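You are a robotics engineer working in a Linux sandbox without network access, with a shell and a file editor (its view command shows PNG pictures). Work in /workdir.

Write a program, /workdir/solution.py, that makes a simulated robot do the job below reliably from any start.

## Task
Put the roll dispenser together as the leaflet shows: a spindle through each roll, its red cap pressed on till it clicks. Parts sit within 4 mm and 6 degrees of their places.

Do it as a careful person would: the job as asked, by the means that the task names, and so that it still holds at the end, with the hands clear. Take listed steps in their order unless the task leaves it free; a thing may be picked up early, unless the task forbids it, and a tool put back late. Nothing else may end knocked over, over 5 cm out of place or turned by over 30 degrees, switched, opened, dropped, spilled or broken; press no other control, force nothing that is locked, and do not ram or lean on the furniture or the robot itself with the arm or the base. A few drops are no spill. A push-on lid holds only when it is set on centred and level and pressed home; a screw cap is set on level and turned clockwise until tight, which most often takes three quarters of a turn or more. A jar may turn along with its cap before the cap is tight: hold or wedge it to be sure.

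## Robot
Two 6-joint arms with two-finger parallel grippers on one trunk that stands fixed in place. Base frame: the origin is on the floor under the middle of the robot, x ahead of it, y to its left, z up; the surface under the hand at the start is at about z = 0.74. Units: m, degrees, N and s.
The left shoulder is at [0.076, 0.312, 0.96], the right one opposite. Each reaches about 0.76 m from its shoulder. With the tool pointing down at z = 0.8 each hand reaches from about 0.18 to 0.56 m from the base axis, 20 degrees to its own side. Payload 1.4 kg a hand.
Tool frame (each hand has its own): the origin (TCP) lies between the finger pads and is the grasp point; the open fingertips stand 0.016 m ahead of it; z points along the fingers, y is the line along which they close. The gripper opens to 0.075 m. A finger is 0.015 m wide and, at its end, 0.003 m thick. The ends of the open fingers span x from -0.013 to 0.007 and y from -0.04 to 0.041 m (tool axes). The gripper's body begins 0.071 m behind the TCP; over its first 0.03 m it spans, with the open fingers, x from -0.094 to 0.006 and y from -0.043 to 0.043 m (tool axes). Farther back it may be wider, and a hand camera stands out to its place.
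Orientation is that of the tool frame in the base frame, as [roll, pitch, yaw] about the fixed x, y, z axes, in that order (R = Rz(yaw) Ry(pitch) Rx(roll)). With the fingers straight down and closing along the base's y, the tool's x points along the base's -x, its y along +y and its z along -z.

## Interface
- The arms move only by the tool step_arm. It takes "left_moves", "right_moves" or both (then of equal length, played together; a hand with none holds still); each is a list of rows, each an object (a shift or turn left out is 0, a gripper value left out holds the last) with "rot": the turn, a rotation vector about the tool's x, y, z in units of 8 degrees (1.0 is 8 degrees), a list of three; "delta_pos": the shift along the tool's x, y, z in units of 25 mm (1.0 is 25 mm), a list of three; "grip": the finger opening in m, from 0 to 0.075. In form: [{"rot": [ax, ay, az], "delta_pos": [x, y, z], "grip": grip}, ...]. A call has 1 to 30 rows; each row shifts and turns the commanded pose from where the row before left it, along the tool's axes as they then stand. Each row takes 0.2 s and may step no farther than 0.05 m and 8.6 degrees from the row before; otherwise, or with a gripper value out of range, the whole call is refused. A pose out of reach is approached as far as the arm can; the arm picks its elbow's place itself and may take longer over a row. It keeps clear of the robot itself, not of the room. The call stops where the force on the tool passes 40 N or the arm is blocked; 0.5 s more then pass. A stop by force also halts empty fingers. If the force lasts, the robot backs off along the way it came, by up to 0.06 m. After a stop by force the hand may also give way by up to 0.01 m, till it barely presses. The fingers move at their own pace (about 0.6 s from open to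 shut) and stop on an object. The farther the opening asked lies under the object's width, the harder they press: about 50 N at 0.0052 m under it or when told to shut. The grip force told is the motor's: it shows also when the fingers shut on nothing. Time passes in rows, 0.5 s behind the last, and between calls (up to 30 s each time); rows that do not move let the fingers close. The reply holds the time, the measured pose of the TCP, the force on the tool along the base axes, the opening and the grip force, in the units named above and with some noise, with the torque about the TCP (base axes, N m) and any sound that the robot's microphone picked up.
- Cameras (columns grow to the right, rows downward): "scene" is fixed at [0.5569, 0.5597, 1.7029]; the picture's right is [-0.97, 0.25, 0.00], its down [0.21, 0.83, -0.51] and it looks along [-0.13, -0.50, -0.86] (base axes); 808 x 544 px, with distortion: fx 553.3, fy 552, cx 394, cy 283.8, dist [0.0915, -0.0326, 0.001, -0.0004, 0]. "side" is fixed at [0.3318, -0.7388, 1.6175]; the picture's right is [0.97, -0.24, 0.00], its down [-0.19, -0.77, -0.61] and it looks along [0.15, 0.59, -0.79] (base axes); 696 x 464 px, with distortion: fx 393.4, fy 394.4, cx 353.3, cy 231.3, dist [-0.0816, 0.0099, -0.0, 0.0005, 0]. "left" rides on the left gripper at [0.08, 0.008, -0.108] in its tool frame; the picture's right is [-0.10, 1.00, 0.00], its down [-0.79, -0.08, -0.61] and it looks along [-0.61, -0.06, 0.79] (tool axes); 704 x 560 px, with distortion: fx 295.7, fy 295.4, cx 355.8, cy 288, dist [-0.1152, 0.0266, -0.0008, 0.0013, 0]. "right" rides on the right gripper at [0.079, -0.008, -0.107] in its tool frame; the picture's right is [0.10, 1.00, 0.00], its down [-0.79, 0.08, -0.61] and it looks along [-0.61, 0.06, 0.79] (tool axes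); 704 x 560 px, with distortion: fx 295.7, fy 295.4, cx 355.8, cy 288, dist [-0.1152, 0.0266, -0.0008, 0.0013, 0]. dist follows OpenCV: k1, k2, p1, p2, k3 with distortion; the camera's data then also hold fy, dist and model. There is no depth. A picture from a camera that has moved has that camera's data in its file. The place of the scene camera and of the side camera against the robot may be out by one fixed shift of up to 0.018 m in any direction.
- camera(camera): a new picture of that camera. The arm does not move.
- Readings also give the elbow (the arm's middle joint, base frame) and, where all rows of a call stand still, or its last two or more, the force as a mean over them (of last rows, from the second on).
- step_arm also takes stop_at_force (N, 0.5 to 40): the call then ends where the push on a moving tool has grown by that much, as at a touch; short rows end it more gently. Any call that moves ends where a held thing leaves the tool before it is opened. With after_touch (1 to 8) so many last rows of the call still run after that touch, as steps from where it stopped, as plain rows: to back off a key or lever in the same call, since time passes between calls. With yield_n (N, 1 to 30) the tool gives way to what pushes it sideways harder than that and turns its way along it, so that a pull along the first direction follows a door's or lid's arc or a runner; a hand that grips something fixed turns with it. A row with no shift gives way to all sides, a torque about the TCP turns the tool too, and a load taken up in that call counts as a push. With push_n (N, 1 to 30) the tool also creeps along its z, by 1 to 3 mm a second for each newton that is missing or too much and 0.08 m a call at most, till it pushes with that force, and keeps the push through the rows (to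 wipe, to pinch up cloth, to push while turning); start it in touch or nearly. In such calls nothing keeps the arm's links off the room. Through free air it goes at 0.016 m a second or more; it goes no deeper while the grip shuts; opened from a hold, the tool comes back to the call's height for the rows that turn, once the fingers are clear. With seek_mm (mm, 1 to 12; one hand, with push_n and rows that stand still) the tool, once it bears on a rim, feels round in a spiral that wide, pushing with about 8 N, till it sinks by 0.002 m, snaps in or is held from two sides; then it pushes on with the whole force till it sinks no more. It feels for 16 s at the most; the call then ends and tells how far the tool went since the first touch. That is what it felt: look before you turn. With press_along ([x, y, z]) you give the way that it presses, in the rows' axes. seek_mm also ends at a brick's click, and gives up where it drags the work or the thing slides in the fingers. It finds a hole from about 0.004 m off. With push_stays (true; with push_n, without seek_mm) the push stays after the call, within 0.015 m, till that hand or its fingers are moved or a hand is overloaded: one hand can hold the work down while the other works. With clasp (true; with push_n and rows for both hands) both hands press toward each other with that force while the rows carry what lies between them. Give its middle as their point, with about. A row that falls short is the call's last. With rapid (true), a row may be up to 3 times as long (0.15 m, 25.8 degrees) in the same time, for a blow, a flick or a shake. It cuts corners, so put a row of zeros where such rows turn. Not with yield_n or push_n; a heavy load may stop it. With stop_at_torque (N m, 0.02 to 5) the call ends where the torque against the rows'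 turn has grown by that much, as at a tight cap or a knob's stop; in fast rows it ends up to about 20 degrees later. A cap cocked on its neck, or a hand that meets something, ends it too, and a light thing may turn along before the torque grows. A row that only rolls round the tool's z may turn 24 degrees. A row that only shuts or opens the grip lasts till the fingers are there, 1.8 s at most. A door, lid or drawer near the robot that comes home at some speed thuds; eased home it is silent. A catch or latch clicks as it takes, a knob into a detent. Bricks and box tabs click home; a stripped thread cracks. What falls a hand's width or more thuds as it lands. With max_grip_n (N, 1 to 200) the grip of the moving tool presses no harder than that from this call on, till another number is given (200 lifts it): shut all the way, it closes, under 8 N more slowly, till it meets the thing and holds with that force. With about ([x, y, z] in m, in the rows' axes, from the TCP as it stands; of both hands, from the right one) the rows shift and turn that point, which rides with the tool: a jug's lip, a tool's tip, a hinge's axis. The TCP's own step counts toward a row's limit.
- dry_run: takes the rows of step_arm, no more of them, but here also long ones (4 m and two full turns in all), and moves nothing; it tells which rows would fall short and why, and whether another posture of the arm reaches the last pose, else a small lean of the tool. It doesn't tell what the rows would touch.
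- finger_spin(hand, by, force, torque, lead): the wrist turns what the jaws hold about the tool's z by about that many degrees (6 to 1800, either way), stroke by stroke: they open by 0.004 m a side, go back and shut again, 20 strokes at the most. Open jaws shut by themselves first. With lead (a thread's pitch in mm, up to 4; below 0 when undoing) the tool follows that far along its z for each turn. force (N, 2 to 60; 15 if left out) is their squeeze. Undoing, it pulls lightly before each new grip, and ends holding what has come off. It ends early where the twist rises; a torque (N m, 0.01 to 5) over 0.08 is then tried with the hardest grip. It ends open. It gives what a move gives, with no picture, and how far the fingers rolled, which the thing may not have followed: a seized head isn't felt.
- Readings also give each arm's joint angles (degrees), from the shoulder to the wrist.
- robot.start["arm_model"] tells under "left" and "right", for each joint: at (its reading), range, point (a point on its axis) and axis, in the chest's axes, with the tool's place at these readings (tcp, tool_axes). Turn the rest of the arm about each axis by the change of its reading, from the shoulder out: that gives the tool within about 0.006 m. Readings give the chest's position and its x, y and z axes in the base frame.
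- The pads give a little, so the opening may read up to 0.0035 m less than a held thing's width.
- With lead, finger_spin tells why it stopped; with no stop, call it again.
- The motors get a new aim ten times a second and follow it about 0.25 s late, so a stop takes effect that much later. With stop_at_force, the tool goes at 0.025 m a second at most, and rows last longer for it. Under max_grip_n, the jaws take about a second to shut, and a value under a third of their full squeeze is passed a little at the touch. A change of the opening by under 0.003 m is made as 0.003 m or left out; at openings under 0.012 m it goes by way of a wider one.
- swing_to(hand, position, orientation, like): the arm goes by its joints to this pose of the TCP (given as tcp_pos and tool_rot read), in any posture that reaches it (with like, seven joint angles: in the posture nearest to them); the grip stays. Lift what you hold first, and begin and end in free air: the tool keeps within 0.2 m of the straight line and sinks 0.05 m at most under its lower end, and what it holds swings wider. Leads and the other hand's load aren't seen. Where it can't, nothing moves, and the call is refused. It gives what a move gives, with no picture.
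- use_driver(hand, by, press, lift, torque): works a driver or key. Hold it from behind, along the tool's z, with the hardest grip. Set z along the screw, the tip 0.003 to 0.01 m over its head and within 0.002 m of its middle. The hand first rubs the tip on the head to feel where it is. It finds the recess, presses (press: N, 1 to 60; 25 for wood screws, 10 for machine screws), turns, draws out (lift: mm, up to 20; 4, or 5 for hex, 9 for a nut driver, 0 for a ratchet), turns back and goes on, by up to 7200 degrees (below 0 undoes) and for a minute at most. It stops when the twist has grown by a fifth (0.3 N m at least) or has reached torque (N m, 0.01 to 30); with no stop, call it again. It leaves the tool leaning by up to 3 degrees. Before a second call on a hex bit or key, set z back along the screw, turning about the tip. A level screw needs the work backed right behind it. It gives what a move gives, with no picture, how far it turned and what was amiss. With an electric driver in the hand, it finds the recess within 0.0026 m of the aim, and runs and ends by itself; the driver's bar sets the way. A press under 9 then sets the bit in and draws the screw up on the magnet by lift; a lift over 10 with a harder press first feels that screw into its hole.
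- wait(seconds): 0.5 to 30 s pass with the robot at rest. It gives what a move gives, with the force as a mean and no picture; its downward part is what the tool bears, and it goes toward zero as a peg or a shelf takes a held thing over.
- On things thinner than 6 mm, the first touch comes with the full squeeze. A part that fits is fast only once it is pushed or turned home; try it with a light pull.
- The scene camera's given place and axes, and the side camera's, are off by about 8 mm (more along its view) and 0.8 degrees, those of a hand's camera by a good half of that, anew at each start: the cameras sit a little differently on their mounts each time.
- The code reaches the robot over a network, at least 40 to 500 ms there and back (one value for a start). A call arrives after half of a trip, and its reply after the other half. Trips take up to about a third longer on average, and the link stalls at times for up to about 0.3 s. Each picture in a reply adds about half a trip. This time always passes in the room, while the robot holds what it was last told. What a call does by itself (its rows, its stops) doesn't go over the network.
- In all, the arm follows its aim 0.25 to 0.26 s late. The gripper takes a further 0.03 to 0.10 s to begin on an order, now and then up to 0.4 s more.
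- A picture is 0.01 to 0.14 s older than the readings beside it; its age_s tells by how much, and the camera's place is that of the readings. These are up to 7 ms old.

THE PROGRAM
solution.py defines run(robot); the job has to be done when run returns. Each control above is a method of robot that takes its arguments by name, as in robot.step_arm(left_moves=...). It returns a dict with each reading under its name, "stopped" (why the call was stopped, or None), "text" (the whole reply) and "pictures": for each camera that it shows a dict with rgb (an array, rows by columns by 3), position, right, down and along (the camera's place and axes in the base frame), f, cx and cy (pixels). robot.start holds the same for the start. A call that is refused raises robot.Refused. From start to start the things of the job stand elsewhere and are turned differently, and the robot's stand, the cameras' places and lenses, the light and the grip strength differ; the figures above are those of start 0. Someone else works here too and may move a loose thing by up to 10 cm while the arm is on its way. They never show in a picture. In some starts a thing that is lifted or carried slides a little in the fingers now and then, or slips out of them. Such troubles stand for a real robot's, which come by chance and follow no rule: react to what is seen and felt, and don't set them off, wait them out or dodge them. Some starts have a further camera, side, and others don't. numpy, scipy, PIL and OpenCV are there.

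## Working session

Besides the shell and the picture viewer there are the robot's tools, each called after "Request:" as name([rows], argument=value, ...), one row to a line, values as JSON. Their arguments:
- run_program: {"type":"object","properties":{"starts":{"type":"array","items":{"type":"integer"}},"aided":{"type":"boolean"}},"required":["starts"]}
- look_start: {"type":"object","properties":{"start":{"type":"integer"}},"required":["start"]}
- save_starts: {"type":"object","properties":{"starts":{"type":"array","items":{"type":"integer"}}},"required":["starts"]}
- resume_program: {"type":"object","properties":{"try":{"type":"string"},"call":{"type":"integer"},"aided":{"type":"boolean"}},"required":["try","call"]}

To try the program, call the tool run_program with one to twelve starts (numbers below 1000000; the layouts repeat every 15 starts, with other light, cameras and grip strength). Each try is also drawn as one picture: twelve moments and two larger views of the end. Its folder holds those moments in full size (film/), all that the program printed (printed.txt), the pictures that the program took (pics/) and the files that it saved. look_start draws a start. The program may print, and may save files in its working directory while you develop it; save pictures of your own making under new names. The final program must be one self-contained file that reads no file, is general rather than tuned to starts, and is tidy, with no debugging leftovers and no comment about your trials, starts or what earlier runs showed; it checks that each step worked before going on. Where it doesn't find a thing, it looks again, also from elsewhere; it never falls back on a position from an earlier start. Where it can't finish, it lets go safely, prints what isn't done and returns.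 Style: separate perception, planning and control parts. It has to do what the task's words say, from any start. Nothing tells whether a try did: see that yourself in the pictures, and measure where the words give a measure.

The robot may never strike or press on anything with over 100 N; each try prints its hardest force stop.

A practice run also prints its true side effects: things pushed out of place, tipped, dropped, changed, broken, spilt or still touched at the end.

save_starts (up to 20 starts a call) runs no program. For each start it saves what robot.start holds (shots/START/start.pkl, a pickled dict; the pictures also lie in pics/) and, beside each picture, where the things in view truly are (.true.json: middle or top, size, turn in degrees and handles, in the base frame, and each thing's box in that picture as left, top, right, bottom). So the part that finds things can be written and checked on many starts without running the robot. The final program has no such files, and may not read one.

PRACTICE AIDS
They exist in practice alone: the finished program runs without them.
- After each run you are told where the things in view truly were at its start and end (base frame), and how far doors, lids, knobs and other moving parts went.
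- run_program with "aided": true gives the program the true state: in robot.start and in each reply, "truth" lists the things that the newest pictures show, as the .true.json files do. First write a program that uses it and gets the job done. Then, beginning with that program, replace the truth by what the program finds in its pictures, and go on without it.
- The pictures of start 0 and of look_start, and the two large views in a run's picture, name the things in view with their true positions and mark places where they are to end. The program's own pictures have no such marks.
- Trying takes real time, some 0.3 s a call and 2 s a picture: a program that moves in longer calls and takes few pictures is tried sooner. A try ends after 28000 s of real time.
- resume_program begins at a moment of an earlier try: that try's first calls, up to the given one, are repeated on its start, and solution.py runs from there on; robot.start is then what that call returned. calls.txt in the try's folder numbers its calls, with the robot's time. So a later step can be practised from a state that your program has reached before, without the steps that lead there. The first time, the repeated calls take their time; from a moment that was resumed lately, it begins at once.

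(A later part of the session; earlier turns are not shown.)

```bash
cd /workdir; sed -n 205,465p runs/020_start80/trace.txt | cut -c1-230
```

```text
  197 t401 push_home>slide>line R n4 at[ 261 -246  782] F[-2 -5  0] w26.8 lead[ 0  0  0 -1  1 -1] push0 on frame [-131.4  -45.9   34.2] [112.6 -44.8  36. ]  
  198 t402 leave>let_go>grip R n1 at[ 261 -246  782] F[ 0 -1  0] w41.6 lead[ 0  0  0 -1  2 -1] push0   
  199 t404 let_go>back_off>line R n5 at[ 273 -255  847] F[ 0  0 -1] w41.6 lead[0 0 0 0 0 0] push0   
200 LOOK right by confirm 1.7s frame:8,-5,0/0 rest:4,-7,0/0 green:8,-6,0/0 white:7,-5,0/0 brown:8,-4,0/0 s1:7,-6,1/0 s2:6,-5,1/0 s3:7,-5,0/0
==== fit_cap() after call 200 t404
  201 t409 approach>go>travel L n7 at[366  79 820] F[2 0 0] w43.6 lead[0 0 0 0 0 1] push0   
202 LOOK left by approach 1.6s frame:9,-4,1/0 green:10,-5,0/0 white:9,-3,0/0 brown:9,-3,0/0 s1:9,-5,1/0 s2:8,-4,2/0 s3:9,-4,0/-1 c1:13,-5,0/-1 c3:11,-4,-1/0
  203 t412 take>close_in>line L n3 at[362  69 787] F[0 0 1] w43.6 lead[0 0 0 0 0 0] push0   
  204 t414 take>close_in>line L n3 at[356  56 759] F[0 1 0] w43.6 lead[0 0 0 0 0 0] push0   
  205 t415 take>close_in>grip L n1 at[356  55 759] F[0 1 0] w26.8 lead[0 0 0 0 0 0] push0   
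  206 t417 fetch>lift>line L n5 at[356  55 817] F[ 1  0 -2] w26.8 lead[0 0 0 0 0 0] push0 on frame [-182.8  -20.7   70.8] [56.5 -9.3 -0.2]  
  207 t418 approach>go>travel R n3 at[ 369 -305  842] F[-1  1  1] w44.8 lead[ 0  0  0 -1  0  0] push0   
208 LOOK right by approach 2.1s frame:9,-4,1/0 rest:5,-7,1/0 green:10,-5,0/0 white:9,-4,0/0 brown:9,-3,0/0 s1:9,-4,2/0 s2:8,-3,2/0 s3:10,-3,2/-1
  209 t422 hold_knob>close_in>line R n3 at[ 375 -286  810] F[0 0 0] w44.8 lead[ 0  1  0 -1  0  0] push0   
  210 t423 hold_knob>close_in>line R n3 at[ 378 -274  781] F[ 1 -2  1] w44.8 lead[ 0  0  0 -1  0  0] push0   
  211 t424 hold_knob>close_in>grip R n1 at[ 379 -274  781] F[-1 -3  2] w26.8 lead[0 0 0 0 0 0] push0   
  212 t426 press_cap>go>travel L n3 at[443   4 814] F[-3  2 -1] w26.8 lead[0 0 0 0 0 1] push0 on frame [-153.2   75.6   68. ] [57.3 -0.3  0.5]  
  213 t427 fit_cap>press_cap>line L n4 at[444   3 784] F[-2  1  1] w26.8 lead[0 0 0 0 0 0] push0 on frame [-152.2   76.6   37.5] [57.3 -0.3  0.2]  
214 LOOK left by press_cap 1.2s frame:9,-4,1/0 white:9,-4,0/0 s1:8,-4,2/0 s2:8,-4,1/0 c3:10,-5,0/-2
  215 t430 fit_cap>press_cap>line L n1 at[442   0 780] F[-1  0  2] w26.8 lead[ 0  0  1 -1  0  0] push0 on frame [-149.1   76.    34.3] [57.3  0.1  0.1]  
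  216 t431 settle_load>settle>line L n1 at[441  -2 780] F[ 0  0 -1] w26.8 lead[0 0 0 0 0 0] push0 on frame [-147.4   74.8   33.5] [57.3 -0.  -0.2]  
  217 t432 settle_load>settle>line L n1 at[443  -2 782] F[-4  0  0] w26.8 lead[0 0 0 0 0 0] push0 on frame [-147.9   77.4   35.6] [57.3  0.2 -0.1]  
  218 t433 settle_load>settle>line L n1 at[441  -2 781] F[ 2 -1 -1] w26.8 lead[0 0 0 0 0 0] push0 on frame [-147.    75.4   34.6] [57.3  0.2 -0.2]  
  219 t435 press_cap>push_on>line L n5 at[439 -17 782] F[-2  2  0] w26.8 lead[ 0  0  0  0 -1  0] push0 on frame [-132.4   76.7   36.3] [57.3 -0.1 -0.4]  
  220 t436 press_cap>push_on>exert L n2 at[438 -21 784] F[-1  6  1] w26.8 lead[0 0 0 0 0 0] push4 on frame [-128.2   76.1   37.6] [57.3 -0.4  0.1]  
  220 t436 press_cap>push_on>exert R n2 at[ 379 -273  782] F[ 0 -6  0] w26.8 lead[0 0 0 0 0 0] push4   
  221 t437 press_cap>push_on>exert L n2 at[436 -22 783] F[ 5  9 -1] w26.8 lead[0 0 0 0 0 0] push8 on frame [-126.3   75.3   37.3] [57.3 -0.3  0.4]  
  221 t437 press_cap>push_on>exert R n2 at[ 378 -272  782] F[ -4 -10   0] w26.8 lead[0 0 0 0 0 0] push8   
  222 t439 press_cap>push_on>exert L n2 at[436 -23 784] F[ 6 12  0] w26.8 lead[0 0 0 0 0 0] push12 on frame [-125.2   75.3   38.4] [57.3 -0.5  0.6]  
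  222 t439 press_cap>push_on>exert R n2 at[ 378 -271  782] F[ -4 -14   6] w26.8 lead[0 0 0 0 0 0] push12   
  223 t440 press_cap>push_on>exert L n2 at[435 -26 785] F[ 6 16 -1] w26.8 lead[1 0 0 1 0 0] push16 on frame [-122.8   75.    39.4] [57.3 -0.5  0.8]  snap
  223 t440 press_cap>push_on>exert R n2 at[ 378 -270  782] F[ -4 -21   3] w26.8 lead[0 0 0 0 0 0] push16   snap
  224 t442 press_cap>push_on>exert L n6 at[438 -19 782] F[ 4 -2  0] w26.8 lead[ 0  0  0  1  0 -1] push0 on frame [-129.7   76.5   35.9] [57.3  0.3  0.2]  
  224 t442 press_cap>push_on>exert R n6 at[ 378 -275  781] F[-2  0  4] w26.8 lead[0 0 0 0 0 0] push0   
  225 t443 press_cap>let_go>grip L n1 at[437 -20 782] F[-1  1 -1] w41.8 lead[0 0 0 0 0 0] push0   
  226 t444 let_go>back_off>line L n4 at[444   5 839] F[ 3 -2 -1] w41.8 lead[0 0 0 1 0 0] push0   
  227 t446 fit_cap>let_go>grip R n1 at[ 378 -273  781] F[-1  0  1] w41.8 lead[0 0 0 0 0 0] push0   
  228 t447 let_go>back_off>line R n5 at[ 372 -300  840] F[-1  1 -1] w41.8 lead[0 0 0 0 0 0] push0   
229 LOOK left by confirm 1.5s frame:10,-3,1/0 green:10,-4,0/0 white:10,-3,1/0 brown:10,-3,0/0 s2:10,-2,1/0 c3:11,-3,0/0
==== fit_cap() after call 229 t447
  230 t454 approach>go>travel L n20 at[445 183 809] F[1 0 1] w44.8 lead[ 0  0  0  0  0 -1] push0   
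231 LOOK left by approach 2.0s frame:10,-3,1/0 brown:10,-3,0/0 bar:4,-10,0/0 c1:13,-5,0/-1 c2:13,-3,0/-1
  232 t458 take>close_in>line L n3 at[449 160 783] F[0 0 1] w44.8 lead[0 0 0 0 0 0] push0   
  233 t460 take>close_in>line L n3 at[455 141 757] F[-3  2  1] w44.8 lead[0 0 0 0 0 0] push0   
  234 t461 take>close_in>grip L n1 at[456 142 757] F[-1  1  1] w26.8 lead[0 0 0 0 0 0] push0   
  235 t463 fetch>lift>line L n5 at[456 141 814] F[ 0  0 -2] w26.8 lead[ 0 -1  0  0  0  0] push0 on frame [-282.8   61.5   69.3] [49.8 28.3 -0.1]  
  236 t464 approach>go>travel R n2 at[ 313 -287  842] F[ 2 -1 -1] w44.8 lead[ 0  0  0  0 -1  0] push0   
237 LOOK right by approach 1.4s frame:10,-4,1/0 green:10,-4,1/0 white:9,-4,1/0 brown:10,-3,0/0 s1:9,-3,2/0 s2:9,-4,2/0 s3:10,-4,2/-1
  238 t467 hold_knob>close_in>line R n3 at[ 316 -273  810] F[ 1 -1 -1] w44.8 lead[ 0  0  0  0 -1  0] push0   
  239 t469 hold_knob>close_in>line R n3 at[ 320 -262  783] F[-1 -1  2] w44.8 lead[ 0  1  0  0  0 -1] push0   
  240 t470 hold_knob>close_in>grip R n1 at[ 320 -261  783] F[-1 -2  1] w26.8 lead[0 1 0 0 0 0] push0   
  241 t472 press_cap>go>travel L n4 at[387  24 812] F[-3  2  0] w26.8 lead[0 0 0 0 0 0] push0 on frame [-152.9   15.9   66.8] [57.3  0.6 -0.3]  
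  242 t474 fit_cap>press_cap>line L n4 at[386  25 780] F[ 1 -1 -1] w26.8 lead[0 0 0 0 0 0] push0 on frame [-153.1   15.5   35.1] [57.3  0.4 -0.4]  
243 LOOK left by press_cap 2.2s frame:10,-4,2/0 bar:4,-10,-1/0 c2:11,-4,-1/3 c3:11,-4,-1/0
  244 t478 fit_cap>press_cap>line L n3 at[386  16 782] F[-2  2  0] w26.8 lead[0 0 0 0 0 0] push0 on frame [-145.5   16.6   37.6] [57.3 -0.7  0.6]  
  245 t478 settle_load>settle>line L n1 at[385  18 779] F[0 0 0] w26.8 lead[0 0 0 0 0 0] push0 on frame [-147.4   15.    34.9] [57.3  0.1 -0.1]  
  246 t479 settle_load>settle>line L n1 at[385  17 779] F[-3  2  0] w26.8 lead[0 0 0 0 0 0] push0 on frame [-147.    15.8   35.4] [57.3  0.  -0.1]  
  247 t481 press_cap>push_on>line L n5 at[381   2 779] F[-2  1  1] w26.8 lead[0 0 0 0 0 0] push0 on frame [-130.9   15.4   35.4] [57.3 -0.1 -0. ]  
  248 t482 press_cap>push_on>exert L n2 at[380  -2 780] F[4 2 1] w26.8 lead[0 0 0 0 1 0] push4 on frame [-127.2   15.1   36. ] [57.3 -0.1  0.7]  
  248 t482 press_cap>push_on>exert R n2 at[ 320 -261  783] F[-1 -6  4] w26.8 lead[ 0  0  0 -1 -1 -1] push4   
  249 t484 press_cap>push_on>exert L n2 at[379  -4 781] F[2 9 0] w26.8 lead[0 0 0 0 1 0] push8 on frame [-125.3   14.8   37.1] [57.3 -0.3  1. ]  
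  249 t484 press_cap>push_on>exert R n2 at[ 320 -260  783] F[ -2 -10   4] w26.8 lead[ 0  0  0 -1 -1  0] push8   
  250 t485 press_cap>push_on>exert L n2 at[379  -6 782] F[ 7 13  0] w26.8 lead[0 0 0 0 1 0] push12 on frame [-123.2   14.4   37.9] [57.3 -0.7  1.2]  
  250 t485 press_cap>push_on>exert R n2 at[ 320 -259  784] F[ -4 -15   3] w26.8 lead[ 0  0  0 -1 -1  0] push12   
  251 t486 press_cap>push_on>exert L n2 at[378  -7 783] F[ 2 20  0] w26.8 lead[1 0 0 0 2 0] push16 on frame [-121.7   14.4   38.8] [57.3 -0.9  1.4]  
  251 t486 press_cap>push_on>exert R n2 at[ 320 -258  784] F[ -5 -19   3] w26.8 lead[ 0  0  0 -1 -1  0] push16   
  252 t487 press_cap>push_on>exert L n2 at[378  -8 783] F[ 4 23  0] w26.8 lead[1 0 0 1 2 0] push19 on frame [-120.2   14.2   38.9] [57.3 -1.   1.6]  snap
  252 t487 press_cap>push_on>exert R n2 at[ 320 -258  784] F[ -4 -23   6] w26.8 lead[ 0  0  0 -1 -1  0] push19   snap
  253 t489 press_cap>push_on>exert L n7 at[381  -1 781] F[-1  0  0] w26.8 lead[0 0 0 0 1 0] push0 on frame [-127.7   15.6   36.9] [57.3 -0.   0.6]  
  253 t489 press_cap>push_on>exert R n7 at[ 320 -261  783] F[ 0 -3  2] w26.8 lead[ 0  1  0 -1  0  0] push0   
  254 t490 press_cap>let_go>grip L n1 at[381  -1 781] F[ 1 -1  0] w41.8 lead[0 0 0 0 1 0] push0   
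  255 t492 let_go>back_off>line L n5 at[391  37 830] F[-1  0 -1] w41.8 lead[ 0  0  0  0 -1  0] push0   
  256 t494 fit_cap>let_go>grip R n1 at[ 320 -261  783] F[ 0 -1  1] w41.8 lead[ 0  1  0 -1  0  0] push0   
  257 t495 let_go>back_off>line R n5 at[ 314 -288  843] F[ 1 -1 -1] w41.8 lead[0 0 0 0 0 0] push0   
258 LOOK left by confirm 2.0s frame:10,-4,1/0 rest:5,-7,1/0 green:10,-4,1/-1 white:9,-3,1/0 brown:10,-2,0/0 bar:4,-10,-1/0 s3:10,-4,3/-1 c2:11,-3,0/0 c3:11,-4,-1/-1
==== fit_cap() after call 258 t495
  259 t500 approach>go>travel L n7 at[583 135 808] F[5 0 0] w44.8 lead[ 0  0  0 -1  0  0] push0   
260 LOOK left by approach 3.9s frame:9,-3,2/0 rest:5,-7,0/0 white:9,-2,1/0 brown:9,-2,1/0 bar:4,-10,0/0 s3:10,-4,2/-1 c1:13,-5,0/-1 c2:11,-2,0/0 c3:10,-4,0/-1
  261 t506 take>close_in>line L n3 at[585 111 785] F[-5  0  0] w44.8 lead[ 0  0 -1  1  0  0] push0   
  262 t507 take>close_in>line L n3 at[584  94 766] F[ 3  5 11] w44.8 lead[ 0  0  1 -2  0  0] push0   
  263 t508 close_in>settle>line L n1 at[583  93 765] F[-2  9 17] w44.8 lead[-1  1  1 -3  0  0] push0   
  264 t509 close_in>settle>line L n1 at[582  93 764] F[-1 11 23] w44.8 lead[-1  2  0 -3  0 -1] push0   
  265 t510 close_in>settle>line L n1 at[582  93 763] F[-1 13 25] w44.8 lead[-1  1  1 -4  0 -2] push0   
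  266 t511 take>close_in>grip L n1 at[574  93 762] F[-4 13 25] w27.6 lead[-1  2  1 -6  1 -2] push0   
  267 t513 fetch>lift>line L n5 at[590 121 787] F[ 1  0 -1] w27.6 lead[ 0  0 -2  2  0 -1] push0   
  268 t514 approach>go>travel R n2 at[ 267 -278  841] F[-1  0  0] w44.8 lead[0 0 0 0 0 0] push0   
269 LOOK right by approach 1.4s frame:9,-4,2/0 green:9,-4,1/-1 white:9,-3,1/0 brown:9,-2,1/0 s1:9,-2,2/0 s2:9,-2,2/0 s3:10,-4,2/-1
  270 t517 hold_knob>close_in>line R n3 at[ 263 -262  809] F[-1  0  2] w44.8 lead[ 0  0  0 -1  0  0] push0   
  271 t519 hold_knob>close_in>line R n3 at[ 260 -248  782] F[ 0 -1  2] w44.8 lead[ 0  0  0 -1  0 -1] push0   
  272 t520 hold_knob>close_in>grip R n1 at[ 261 -248  782] F[ 0  1 -1] w26.8 lead[ 0  0  0 -1  0  0] push0   
  273 t523 press_cap>go>travel L n11 at[332  33 821] F[-2  2  1] w27.6 lead[0 0 0 0 0 0] push0 on frame [-148.9  -39.3   69.4] [57.3 -0.6 -0.2]  
  274 t525 fit_cap>press_cap>line L n4 at[328  37 787] F[-1  0  2] w27.6 lead[0 0 0 0 0 0] push0 on frame [-151.7  -44.1   35.7] [57.3 -0.1 -0.2]  
275 LOOK left by press_cap 3.3s bar:4,-10,0/0 c1:20,-10,7/10 ['LOST', 'leaflet']
  276 t530 fit_cap>press_cap>line L n2 at[328  39 781] F[-2  1  0] w27.4 lead[ 0  0  0  0  0 -1] push0 on frame [-145.8  -44.8   36.3] [57.3  0.5  0.5]  
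  277 t531 settle_load>settle>line L n1 at[330  39 781] F[0 0 0] w27.4 lead[0 0 0 0 0 0] push0 on frame [-146.1  -43.9   35.4] [57.3 -0.2  0. ]  
  278 t532 press_cap>push_on>line L n4 at[326  29 778] F[-1  5  1] w27.4 lead[ 0  0  0 -1 -1  0] push0 on frame [-135.3  -44.4   33. ] [57.3  0.1 -1.5]  
  279 t534 push_on>feel_for>line L n5 at[327  29 777] F[ 2  1 -1] w27.4 lead[ 0  0  0 -1 -1  0] push0 on frame [-135.5  -44.4   31.6] [57.3  0.2 -1.8]  
  280 t537 push_on>feel_for>line L n8 at[327  29 777] F[ 3  0 -2] w27.4 lead[ 0 -1  1 -1 -1  0] push0 on frame [-135.2  -44.2   31.5] [57.3  0.2 -1.9]  
  281 t538 press_cap>push_on>exert L n2 at[326  27 777] F[ 3  6 -2] w27.4 lead[ 0  0  0 -1 -1  0] push4 on frame [-134.   -44.2   31.9] [57.3  0.2 -1.6]  
  281 t538 press_cap>push_on>exert R n2 at[ 260 -248  782] F[-2 -5  4] w26.8 lead[ 0  0  0 -1  0 -1] push4   
  282 t539 press_cap>push_on>exert L n2 at[326  25 778] F[ 3 12  0] w27.4 lead[ 0  0  0  0 -1  0] push8 on frame [-132.   -44.1   32.8] [57.3  0.2 -1.2]  
  282 t539 press_cap>push_on>exert R n2 at[ 260 -248  782] F[  0 -13   4] w26.8 lead[ 0  1  0  0  0 -1] push8   
  283 t540 press_cap>push_on>exert L n2 at[325  25 779] F[ 6 16  1] w27.4 lead[ 0  0  0  0 -1 -1] push12 on frame [-131.   -44.5   33.8] [57.3  0.2 -0.9]  
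  283 t540 press_cap>push_on>exert R n2 at[ 260 -247  783] F[ -1 -17   4] w26.8 lead[ 0  1  0  0  0 -1] push12   
  284 t542 press_cap>push_on>exert L n2 at[324  23 781] F[ 5 19  0] w27.2 lead[ 0  0  0  0  0 -1] push16 on frame [-128.8  -45.    35.7] [57.3  0.1 -0.8]  
  284 t542 press_cap>push_on>exert R n2 at[ 260 -247  783] F[ -5 -19  -1] w26.8 lead[ 0  0  0  0  0 -1] push16   
  285 t543 press_cap>push_on>exert L n2 at[324  22 781] F[ 0 24 -1] w27.2 lead[ 1  0  0  0  0 -1] push19 on frame [-127.7  -45.3   35.5] [57.3 -0.1 -0.7]  
  285 t543 press_cap>push_on>exert R n2 at[ 260 -246  783] F[ -3 -23   4] w26.8 lead[ 0  0  0  0  0 -1] push19   
  286 t544 press_cap>push_on>exert L n2 at[324  21 781] F[ 4 27 -1] w27.2 lead[ 1  0  0  0  0 -1] push22 on frame [-127.1  -45.4   36. ] [57.3 -0.2 -0.6]  
  286 t544 press_cap>push_on>exert R n2 at[ 260 -246  783] F[ -6 -25   0] w26.8 lead[ 0  1  0  0  0 -1] push22   
  288 t547 press_cap>push_on>exert L n1 at[321  16 784] F[ 0  2 -1] w26.8 lead[0 0 0 0 0 0] push0 on frame [-121.1  -47.4   38.9] [57.3 -1.2  0.3]  
  288 t547 press_cap>push_on>exert R n1 at[ 260 -247  782] F[ 0 -2  1] w26.8 lead[0 0 0 0 0 0] push0   
  289 t548 press_cap>push_on>exert L n1 at[321  15 784] F[0 2 0] w26.8 lead[0 0 0 0 0 0] push0 on frame [-121.   -47.3   38.9] [57.3 -1.2  0.3]  
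  289 t548 press_cap>push_on>exert R n1 at[ 260 -247  782] F[ 0 -3  1] w26.8 lead[0 0 0 0 0 0] push0   
  290 t549 fit_cap>press_cap>line L n3 at[331  37 782] F[ 2  0 -2] w26.8 lead[ 0 -1  0  1  2  0] push0 on frame [-143.7  -42.4   37.2] [57.2 -0.6  2.3]  
291 LOOK left by press_cap 3.1s 
  292 t554 fit_cap>press_cap>line L n2 at[329  39 782] F[ 1 -1 -1] w26.8 lead[0 0 0 2 3 0] push0 on frame [-146.   -44.8   37.5] [57.3 -0.5  0.7]  
  293 t555 settle_load>settle>line L n1 at[330  39 782] F[-1  1  1] w26.8 lead[0 0 0 2 3 0] push0 on frame [-145.8  -43.5   37. ] [57.3 -0.2  0. ]  
  294 t556 settle_load>settle>line L n1 at[329  39 781] F[0 0 1] w26.8 lead[0 0 0 2 3 0] push0 on frame [-146.2  -44.5   35.4] [57.3  0.1 -0.1]  
  295 t558 press_cap>push_on>line L n5 at[324  24 781] F[-1  1  1] w26.8 lead[0 0 0 1 3 0] push0 on frame [-130.5  -45.5   35.6] [57.3  0.  -0.1]  
  296 t559 press_cap>push_on>exert L n2 at[325  17 783] F[-1  2  0] w26.8 lead[0 0 0 2 4 0] push4 on frame [-123.5  -42.8   38.8] [57.3 -0.5  1.4]  
  296 t559 press_cap>push_on>exert R n2 at[ 261 -244  784] F[ 0 -5  0] w26.8 lead[ 0  0  0  0 -1  0] push4   
  297 t560 press_cap>push_on>exert L n2 at[325  15 784] F[2 6 0] w26.8 lead[0 0 0 3 4 0] push8 on frame [-120.9  -43.2   39.8] [57.3 -0.7  2. ]  
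< truncated lines 124-145 >
...  17 787] F[-1  3 -1] w26.8 lead[0 0 0 3 4 0] push4 on frame [-123.3  -43.3   42.1] [57.3 -0.4  1.7]  
  312 t582 press_cap>push_on>exert R n2 at[ 261 -243  783] F[ 0 -6 -1] w26.8 lead[ 0  0  0  0 -1  0] push4   
  313 t583 press_cap>push_on>exert L n2 at[324  16 787] F[ 2  8 -1] w26.8 lead[0 0 0 3 4 0] push8 on frame [-122.   -43.8   42.5] [57.3 -0.5  1.9]  
  313 t583 press_cap>push_on>exert R n2 at[ 261 -242  784] F[ -3 -11  -1] w26.8 lead[ 0  0  0  0 -1  0] push8   
  314 t584 press_cap>push_on>exert L n2 at[323  15 789] F[ 1 13 -2] w26.8 lead[1 0 0 2 5 0] push12 on frame [-120.7  -44.2   43.9] [57.3 -0.6  2.1]  
  314 t584 press_cap>push_on>exert R n2 at[ 262 -242  784] F[ -4 -16  -3] w26.8 lead[ 0  0  0  0 -1  0] push12   
  315 t585 press_cap>push_on>exert L n2 at[323  13 790] F[ 1 18 -1] w26.8 lead[1 0 1 2 5 0] push16 on frame [-119.3  -44.4   45. ] [57.3 -0.7  2.2]  
  315 t585 press_cap>push_on>exert R n2 at[ 261 -241  784] F[ -3 -20  -2] w26.8 lead[ 0  0  0  0 -2  0] push16   
  316 t586 press_cap>push_on>exert L n2 at[323  12 790] F[ 2 21 -1] w26.8 lead[1 0 0 2 5 0] push19 on frame [-118.4  -44.5   45.3] [57.2 -0.8  2.5]  
  316 t586 press_cap>push_on>exert R n2 at[ 261 -241  784] F[ -4 -21   0] w26.8 lead[ 0  0  0  0 -2  0] push19   
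  317 t588 press_cap>push_on>exert L n2 at[322  12 791] F[ 5 22 -1] w26.8 lead[ 1  0  0  2  5 -1] push22 on frame [-117.6  -44.6   46.3] [57.2 -0.8  2.7]  
  317 t588 press_cap>push_on>exert R n2 at[ 261 -240  785] F[ -5 -28  -2] w26.8 lead[ 0  0  0  0 -2  0] push22   
  318 t589 press_cap>push_on>exert L n2 at[322  11 791] F[ 6 28 -3] w26.8 lead[ 1  0  0  3  5 -1] push25 on frame [-116.6  -44.8   46.9] [57.2 -0.8  2.8]  
  318 t589 press_cap>push_on>exert R n2 at[ 262 -240  785] F[ -7 -28  -4] w26.8 lead[ 0  0  0  0 -2  0] push25   
  319 t590 press_cap>push_on>exert L n2 at[322  10 791] F[ 6 31 -2] w26.8 lead[ 1  0  0  3  5 -1] push28 on frame [-115.6  -45.    47. ] [57.2 -0.8  3. ]  
  319 t590 press_cap>push_on>exert R n2 at[ 262 -240  785] F[ -7 -28  -2] w26.8 lead[ 0  0  0  0 -2  0] push28   
  321 t593 press_cap>push_on>exert L n1 at[325   8 791] F[ 1  3 -2] w26.8 lead[0 0 0 0 0 0] push0 on frame [-114.5  -40.7   46.3] [57.2 -0.   2.7]  
  321 t593 press_cap>push_on>exert R n1 at[ 261 -241  783] F[ 0  0 -1] w26.8 lead[0 0 0 0 0 0] push0   
  322 t594 press_cap>push_on>exert L n1 at[325   8 791] F[ 1  3 -1] w26.8 lead[0 0 0 0 0 0] push0 on frame [-114.5  -40.7   46.3] [57.2 -0.   2.7]  
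  322 t594 press_cap>push_on>exert R n1 at[ 261 -241  783] F[ 0  0 -1] w26.8 lead[0 0 0 0 0 0] push0   
  323 t596 fit_cap>press_cap>line L n4 at[330  34 786] F[0 1 1] w26.8 lead[0 0 1 1 3 0] push0 on frame [-140.7  -42.4   41.2] [57.2 -1.4  2.9]  
324 LOOK left by press_cap 2.9s c1:5,-17,-1/-76 c2:10,-4,4/0 c3:11,-5,6/0
  325 t600 fit_cap>press_cap>line L n2 at[328  41 779] F[0 0 0] w26.8 lead[0 0 1 0 3 0] push0 on frame [-145.8  -45.9   33.5] [57.3 -0.2  0.2]  
  326 t601 settle_load>settle>line L n1 at[330  41 778] F[-2  1  1] w26.8 lead[0 0 1 1 3 1] push0 on frame [-146.7  -44.4   32.4] [57.3 -0.   0.2]  
  327 t603 press_cap>push_on>line L n5 at[327  25 779] F[ 2 -1 -1] w26.8 lead[0 0 0 1 3 0] push0 on frame [-129.7  -43.5   33.3] [57.3  0.2  0.2]  
  328 t604 press_cap>push_on>exert L n2 at[327  14 784] F[ 0  0 -1] w26.8 lead[1 0 0 3 6 0] push4 on frame [-119.1  -41.1   39.3] [57.2 -1.   3. ]  
  328 t604 press_cap>push_on>exert R n2 at[ 261 -239  784] F[-2 -4 -1] w26.8 lead[ 0  0  0  0 -1  0] push4   
  329 t605 press_cap>push_on>exert L n2 at[327  10 786] F[0 6 0] w26.8 lead[1 0 0 4 6 0] push8 on frame [-115.3  -39.9   41.9] [57.2 -1.4  3.8]  
  329 t605 press_cap>push_on>exert R n2 at[ 261 -238  785] F[-4 -6 -2] w26.8 lead[ 0  0  0  0 -1  0] push8   
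  330 t607 press_cap>push_on>exert L n2 at[327   8 787] F[ 0  9 -2] w26.8 lead[1 0 1 3 6 0] push12 on frame [-114.   -40.1   43.2] [57.1 -1.4  3.9]  
  330 t607 press_cap>push_on>exert R n2 at[ 261 -237  785] F[ -3 -12   2] w26.8 lead[ 0  0  0  0 -1  0] push12   
  331 t608 press_cap>push_on>exert L n2 at[326   8 788] F[ 2 14 -3] w26.8 lead[1 0 0 4 6 0] push16 on frame [-113.1  -40.1   43.7] [57.1 -1.4  4.2]  
  331 t608 press_cap>push_on>exert R n2 at[ 262 -236  786] F[ -4 -19  -4] w26.8 lead[-1  0  0  0 -1  0] push16   
  332 t609 press_cap>push_on>exert L n2 at[326   7 788] F[ 2 17 -4] w26.8 lead[1 0 1 4 6 0] push19 on frame [-112.2  -40.2   44.3] [57.1 -1.4  4.2]  
  332 t609 press_cap>push_on>exert R n2 at[ 262 -236  786] F[ -3 -19  -3] w26.8 lead[ 0  0  0  0 -1  0] push19   
  333 t610 press_cap>push_on>exert L n2 at[326   6 789] F[ 4 20 -3] w26.8 lead[1 0 0 4 7 0] push22 on frame [-111.6  -40.4   44.7] [57.1 -1.4  4.4]  
  333 t610 press_cap>push_on>exert R n2 at[ 261 -235  786] F[ -6 -23  -4] w26.8 lead[-1  0  0  0 -2  1] push22   
  334 t611 press_cap>push_on>exert L n2 at[324   5 789] F[ 4 24 -5] w26.8 lead[ 1  0  0  4  7 -1] push25 on frame [-110.   -41.7   45.2] [57.1 -1.3  4.7]  
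  334 t611 press_cap>push_on>exert R n2 at[ 262 -235  787] F[ -5 -24  -3] w26.8 lead[-1  0  0  0 -2  0] push25   
  335 t613 press_cap>push_on>exert L n2 at[324   4 789] F[ 3 26 -6] w26.8 lead[ 1  0  0  4  7 -1] push28 on frame [-108.9  -41.7   45.7] [57.1 -1.2  4.8]  
  335 t613 press_cap>push_on>exert R n2 at[ 262 -234  787] F[ -5 -26  -6] w26.8 lead[-1  0  0  0 -2  0] push28   
  337 t616 press_cap>push_on>exert L n1 at[324  10 785] F[ 2  1 -2] w26.8 lead[0 0 0 0 0 0] push0 on frame [-115.1  -42.4   41. ] [57.2  0.1  2.7]  
  337 t616 press_cap>push_on>exert R n1 at[ 261 -239  783] F[ 0 -1 -1] w27.0 lead[0 0 0 0 0 0] push0   
  338 t616 press_cap>push_on>exert L n1 at[324  10 785] F[2 1 0] w26.8 lead[0 0 0 0 0 0] push0 on frame [-115.1  -42.4   41. ] [57.2  0.1  2.7]  
  338 t616 press_cap>push_on>exert R n1 at[ 261 -239  783] F[ 0  0 -1] w27.0 lead[0 0 0 0 0 0] push0   
  339 t618 fit_cap>press_cap>line L n4 at[332  36 784] F[ 1 -1  0] w26.8 lead[0 0 0 2 2 0] push0 on frame [-142.3  -41.5   39.6] [57.2 -0.9  2.7]  
340 LOOK left by press_cap 3.1s c2:8,-4,5/-1 c3:10,-4,6/0
  341 t623 fit_cap>press_cap>line L n2 at[332  41 784] F[-2  1  1] w26.8 lead[0 0 0 1 3 1] push0 on frame [-146.7  -42.5   38.6] [57.3 -0.5  0.4]  
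  342 t624 settle_load>settle>line L n1 at[333  41 781] F[ 2  0 -1] w26.8 lead[0 0 0 1 3 1] push0 on frame [-147.2  -40.9   35.4] [57.3 -0.1 -0. ]  
  343 t625 settle_load>settle>line L n1 at[333  41 780] F[0 0 2] w26.8 lead[0 0 0 1 3 1] push0 on frame [-147.4  -40.9   35. ] [57.3  0.2 -0.3]  
  344 t626 settle_load>settle>line L n1 at[333  40 780] F[-1  1  0] w26.8 lead[0 0 0 1 2 0] push0 on frame [-146.7  -40.8   34.8] [57.3  0.1 -0.3]  
  345 t627 press_cap>push_on>line L n5 at[330  23 783] F[-1  1  1] w26.8 lead[0 0 1 0 3 1] push0 on frame [-128.9  -40.3   37.4] [57.3 -0.1  0. ]  
  346 t628 press_cap>push_on>exert L n2 at[329  12 788] F[0 2 0] w26.8 lead[0 0 0 3 5 1] push4 on frame [-118.1  -38.4   43.6] [57.2 -1.3  3.3]  
  346 t628 press_cap>push_on>exert R n2 at[ 261 -237  784] F[-2 -1 -2] w26.8 lead[ 0  0  0  0 -1  0] push4   
  347 t630 press_cap>push_on>exert L n2 at[328  10 789] F[-1  6  0] w26.8 lead[0 0 0 3 5 0] push8 on frame [-116.2  -39.2   44.5] [57.2 -1.4  3.6]  
  347 t630 press_cap>push_on>exert R n2 at[ 261 -236  785] F[-2 -8 -1] w26.8 lead[ 0  0  0  0 -1  0] push8   
  348 t631 press_cap>push_on>exert L n2 at[327   9 790] F[ 2 13 -1] w26.8 lead[1 0 0 3 6 0] push12 on frame [-115.   -39.6   45.7] [57.2 -1.5  3.7]  
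  348 t631 press_cap>push_on>exert R n2 at[ 261 -235  785] F[ -3 -14   1] w26.8 lead[ 0  0  0  0 -1  0] push12   
  349 t632 press_cap>push_on>exert L n2 at[327   8 790] F[ 2 15 -1] w26.8 lead[1 0 0 3 6 0] push16 on frame [-113.8  -39.9   46. ] [57.1 -1.5  3.9]  
  349 t632 press_cap>push_on>exert R n2 at[ 261 -235  786] F[ -4 -18  -4] w26.8 lead[ 0  0  0  0 -1  0] push16   
  350 t633 press_cap>push_on>exert L n2 at[326   7 790] F[ 4 18 -1] w26.8 lead[1 0 0 3 6 0] push19 on frame [-113.   -40.3   46.5] [57.1 -1.4  4.1]  
  350 t633 press_cap>push_on>exert R n2 at[ 261 -235  786] F[ -5 -17  -2] w26.8 lead[ 0  0  0  0 -1  0] push19   
  351 t634 press_cap>push_on>exert L n2 at[326   7 791] F[ 6 20 -1] w26.8 lead[ 1  0  0  3  6 -1] push22 on frame [-112.1  -40.3   47.1] [57.1 -1.4  4.3]  
  351 t634 press_cap>push_on>exert R n2 at[ 261 -234  786] F[ -5 -26  -1] w26.8 lead[ 0  0  0  0 -1  0] push22   
  352 t636 press_cap>push_on>exert L n2 at[326   5 791] F[ 7 24 -4] w26.8 lead[1 0 0 3 6 0] push25 on frame [-110.9  -40.3   47.3] [57.1 -1.6  4.4]  
  352 t636 press_cap>push_on>exert R n2 at[ 261 -234  786] F[ -5 -27  -3] w26.8 lead[ 0  0  0  0 -1  0] push25   
  353 t637 press_cap>push_on>exert L n2 at[326   5 792] F[ 5 27 -5] w26.8 lead[ 1  0  0  4  6 -1] push28 on frame [-110.3  -40.1   47.8] [57.1 -1.6  4.5]  
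  353 t637 press_cap>push_on>exert R n2 at[ 261 -233  787] F[ -7 -26   1] w26.8 lead[ 0  0  0  0 -2  0] push28   
  355 t640 press_cap>push_on>exert L n1 at[325  12 787] F[ 2  1 -1] w26.8 lead[0 0 0 0 0 0] push0 on frame [-116.8  -42.2   42.3] [57.2 -0.6  2.3]  
  355 t640 press_cap>push_on>exert R n1 at[ 260 -238  782] F[0 0 0] w26.8 lead[0 0 0 0 0 0] push0   
  356 t641 press_cap>push_on>exert L n1 at[325  12 787] F[ 1  1 -1] w26.8 lead[0 0 0 0 0 0] push0 on frame [-116.8  -42.2   42.3] [57.2 -0.6  2.3]  
  356 t641 press_cap>push_on>exert R n1 at[ 260 -238  782] F[ 0 -1  0] w26.8 lead[0 0 0 0 0 0] push0   
  357 t642 fit_cap>press_cap>line L n4 at[333  36 784] F[ 1 -1 -1] w26.8 lead[0 0 0 2 2 0] push0 on frame [-142.2  -40.    39.7] [57.2 -0.7  2.6]  
358 LOOK left by press_cap 3.0s c2:8,-4,5/0 c3:9,-3,7/1
  359 t647 fit_cap>press_cap>line L n2 at[327  42 783] F[ 2  0 -1] w26.8 lead[0 0 0 2 3 1] push0 on frame [-146.4  -47.4   37.6] [57.3 -0.7  0.6]  
  360 t648 settle_load>settle>line L n1 at[327  42 782] F[-2  2  0] w26.8 lead[0 0 0 2 3 0] push0 on frame [-146.5  -47.2   37. ] [57.3  0.2 -0.1]  
  361 t649 settle_load>settle>line L n1 at[326  41 781] F[-1  1  1] w26.8 lead[0 0 0 1 3 0] push0 on frame [-146.2  -47.5   35.6] [57.3  0.1 -0.2]  
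  362 t650 press_cap>push_on>line L n5 at[323  25 780] F[-1  1  1] w26.8 lead[0 0 0 2 3 0] push0 on frame [-129.6  -47.2   35.3] [57.3 -0.   0.2]  
  363 t652 press_cap>push_on>exert L n2 at[324  14 786] F[0 0 1] w26.8 lead[0 0 0 3 5 0] push4 on frame [-119.1  -43.8   41.9] [57.2 -1.   2.9]  
  363 t652 press_cap>push_on>exert R n2 at[ 261 -235  783] F[-1 -3 -5] w26.8 lead[ 0  0  0  0 -1  0] push4   
  364 t653 press_cap>push_on>exert L n2 at[323  12 787] F[3 4 0] w26.8 lead[1 0 0 4 5 0] push8 on frame [-116.6  -44.5   43. ] [57.2 -1.1  3.5]  
  364 t653 press_cap>push_on>exert R n2 at[ 261 -235  783] F[-2 -6  0] w26.8 lead[ 0  0  0  0 -1  0] push8   
  365 t654 press_cap>push_on>exert L n2 at[323  11 788] F[ 1 10 -2] w26.8 lead[ 1  0  0  4  5 -1] push12 on frame [-115.3  -44.3   43.9] [57.2 -1.1  3.7]  
  365 t654 press_cap>push_on>exert R n2 at[ 261 -234  784] F[ -2 -14  -2] w26.8 lead[ 0  0  0  0 -1  0] push12   
  366 t655 press_cap>push_on>exert L n2 at[323  10 788] F[ 2 13 -5] w26.8 lead[ 1  0  0  4  5 -1] push16 on frame [-114.7  -44.3   44.4] [57.2 -1.1  3.6]  
  366 t655 press_cap>push_on>exert R n2 at[ 261 -233  785] F[ -3 -19  -1] w26.8 lead[ 0  0  0  0 -1  0] push16   
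  367 t656 press_cap>push_on>exert L n2 at[322   9 789] F[ 2 17 -4] w26.8 lead[ 1  0  0  4  5 -1] push19 on frame [-113.8  -44.4   45. ] [57.2 -1.   3.9]  
  367 t656 press_cap>push_on>exert R n2 at[ 260 -233  785] F[ -5 -18   0] w26.8 lead[ 0  0  0  0 -2  0] push19   
  368 t658 press_cap>push_on>exert L n2 at[322   8 790] F[ 5 21 -2] w26.8 lead[ 1  0  0  4  5 -1] push22 on frame [-112.4  -44.5   45.5] [57.1 -1.   4. ]  
  368 t658 press_cap>push_on>exert R n2 at[ 260 -232  785] F[ -5 -27  -1] w26.8 lead[ 0  0  0  0 -2  0] push22   
  369 t659 press_cap>push_on>exert L n2 at[322   7 790] F[ 3 22 -6] w26.8 lead[ 1  0  0  4  6 -1] push25 on frame [-112.   -44.3   46. ] [57.1 -1.2  4.1]  
  369 t659 press_cap>push_on>exert R n2 at[ 260 -232  785] F[ -7 -24  -1] w26.8 lead[ 0  0  0  0 -2  0] push25   
  370 t660 press_cap>push_on>exert L n2 at[322   7 790] F[ 7 26 -3] w26.8 lead[ 1  0  0  4  6 -1] push28 on frame [-111.1  -44.7   46.4] [57.1 -1.3  4.2]  
  370 t660 press_cap>push_on>exert R n2 at[ 261 -231  786] F[ -7 -33   0] w26.8 lead[-1  0  0  0 -2  0] push28   
  372 t663 press_cap>push_on>exert L n1 at[320  14 785] F[ 1  2 -1] w26.8 lead[0 0 0 0 0 0] push0 on frame [-118.4  -47.5   40.2] [57.3 -0.4  1.7]  
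  372 t663 press_cap>push_on>exert R n1 at[ 260 -236  782] F[ 0 -1 -1] w26.8 lead[0 0 0 0 0 0] push0   
  373 t664 press_cap>push_on>exert L n1 at[320  14 785] F[ 2  2 -1] w26.8 lead[0 0 0 0 0 0] push0 on frame [-118.4  -47.5   40.2] [57.3 -0.4  1.7]  
  373 t664 press_cap>push_on>exert R n1 at[ 260 -236  782] F[0 0 0] w26.8 lead[0 0 0 0 0 0] push0   
  374 t666 fit_cap>press_cap>line L n7 at[331  37 814] F[ 1 -1 -2] w26.8 lead[ 0  0 -1  2  3  0] push0 on frame [-142.8  -42.2   70. ] [57.2 -0.8  3.1]  
  375 t667 fit_cap>let_go>grip R n1 at[ 260 -235  783] F[-1 -3  2] w41.8 lead[0 0 0 0 0 0] push0   
  376 t669 let_go>back_off>line R n5 at[ 266 -263  843] F[-1  0 -1] w41.8 lead[ 0 -1  0  0 -2 -1] push0   
TROUBLE Trouble('the cap does not click on') ['attempt', 'method', 'fit_cap']
  377 t670 attempt>empty_hand>exert L n1 at[331  37 815] F[-1 -1 -1] w26.8 lead[0 0 0 2 3 0] push0 on frame [-142.8  -42.    70.2] [57.2 -0.8  3.1]  
  378 t674 lay_down>go>travel L n14 at[471 179 803] F[0 0 0] w26.8 lead[ 0 -1  1  1  3 -1] push0   
379 LOOK left by lay_down 1.9s 
  380 t678 empty_hand>lay_down>line L n3 at[472 178 768] F[0 1 1] w26.8 lead[ 0 -1  1  0  3 -1] push0   
  381 t679 empty_hand>lay_down>line L n2 at[473 180 761] F[-17   4  31] w26.8 lead[ 1  0  1 -1  2 -2] push0   
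  382 t680 lay_down>let_go>grip L n1 at[473 185 762] F[-17   5  30] w43.2 lead[ 1  0  1 -1  2 -1] push0   
  383 t682 let_go>back_off>line L n5 at[435 172 808] F[ 1  0 -2] w43.6 lead[ 0 -1  0  2  3 -1] push0   
384 LOOK left by lay_down 2.6s frame:12,-10,2/1 c3:9,-6,2/-1 ['MISSED', 'cap 1']
  385 t686 attempt>empty_hand>exert R n1 at[ 267 -263  843] F[ 0 -1  0] w41.8 lead[ 0  0  0  0 -2 -1] push0   
  386 t688 park>retire>travel L n10 at[276 420 953] F[-2 -2 -1] w43.6 lead[-1 -3 -1  2  3  2] push0   
  387 t692 park>retire>travel R n14 at[ 269 -421  966] F[-1  1 -1] w41.8 lead[ 2 -1  0  0 -2 -2] push0   
388 LOOK scene by take_stock 2.1s frame:10,-5,2/0 rest:5,-7,1/0 green:10,-6,2/-1 bar:4,-10,0/-1 s1:10,-5,3/0 c1:12,-5,2/-83 c3:11,-8,2/-1
389 LOOK side by take_stock 1.7s frame:10,-4,2/0 rest:6,-7,1/0 green:10,-5,1/-1 white:9,-5,1/0 brown:10,-2,1/0 bar:5,-10,0/-1 s1:9,-4,2/0 s2:8,-3,2/0 s3:10,-4,3/-1 c1:13,-4,1/-86 c2:11,-4,2/-2 c3:11,-5,1/-1
==== adjust('green roll', 0) after call 389 t692
  390 t699 approach>go>travel R n10 at[ 408 -146  855] F[-2 -1  0] w52.8 lead[ 0  1 -1  0  0  0] push0   
```

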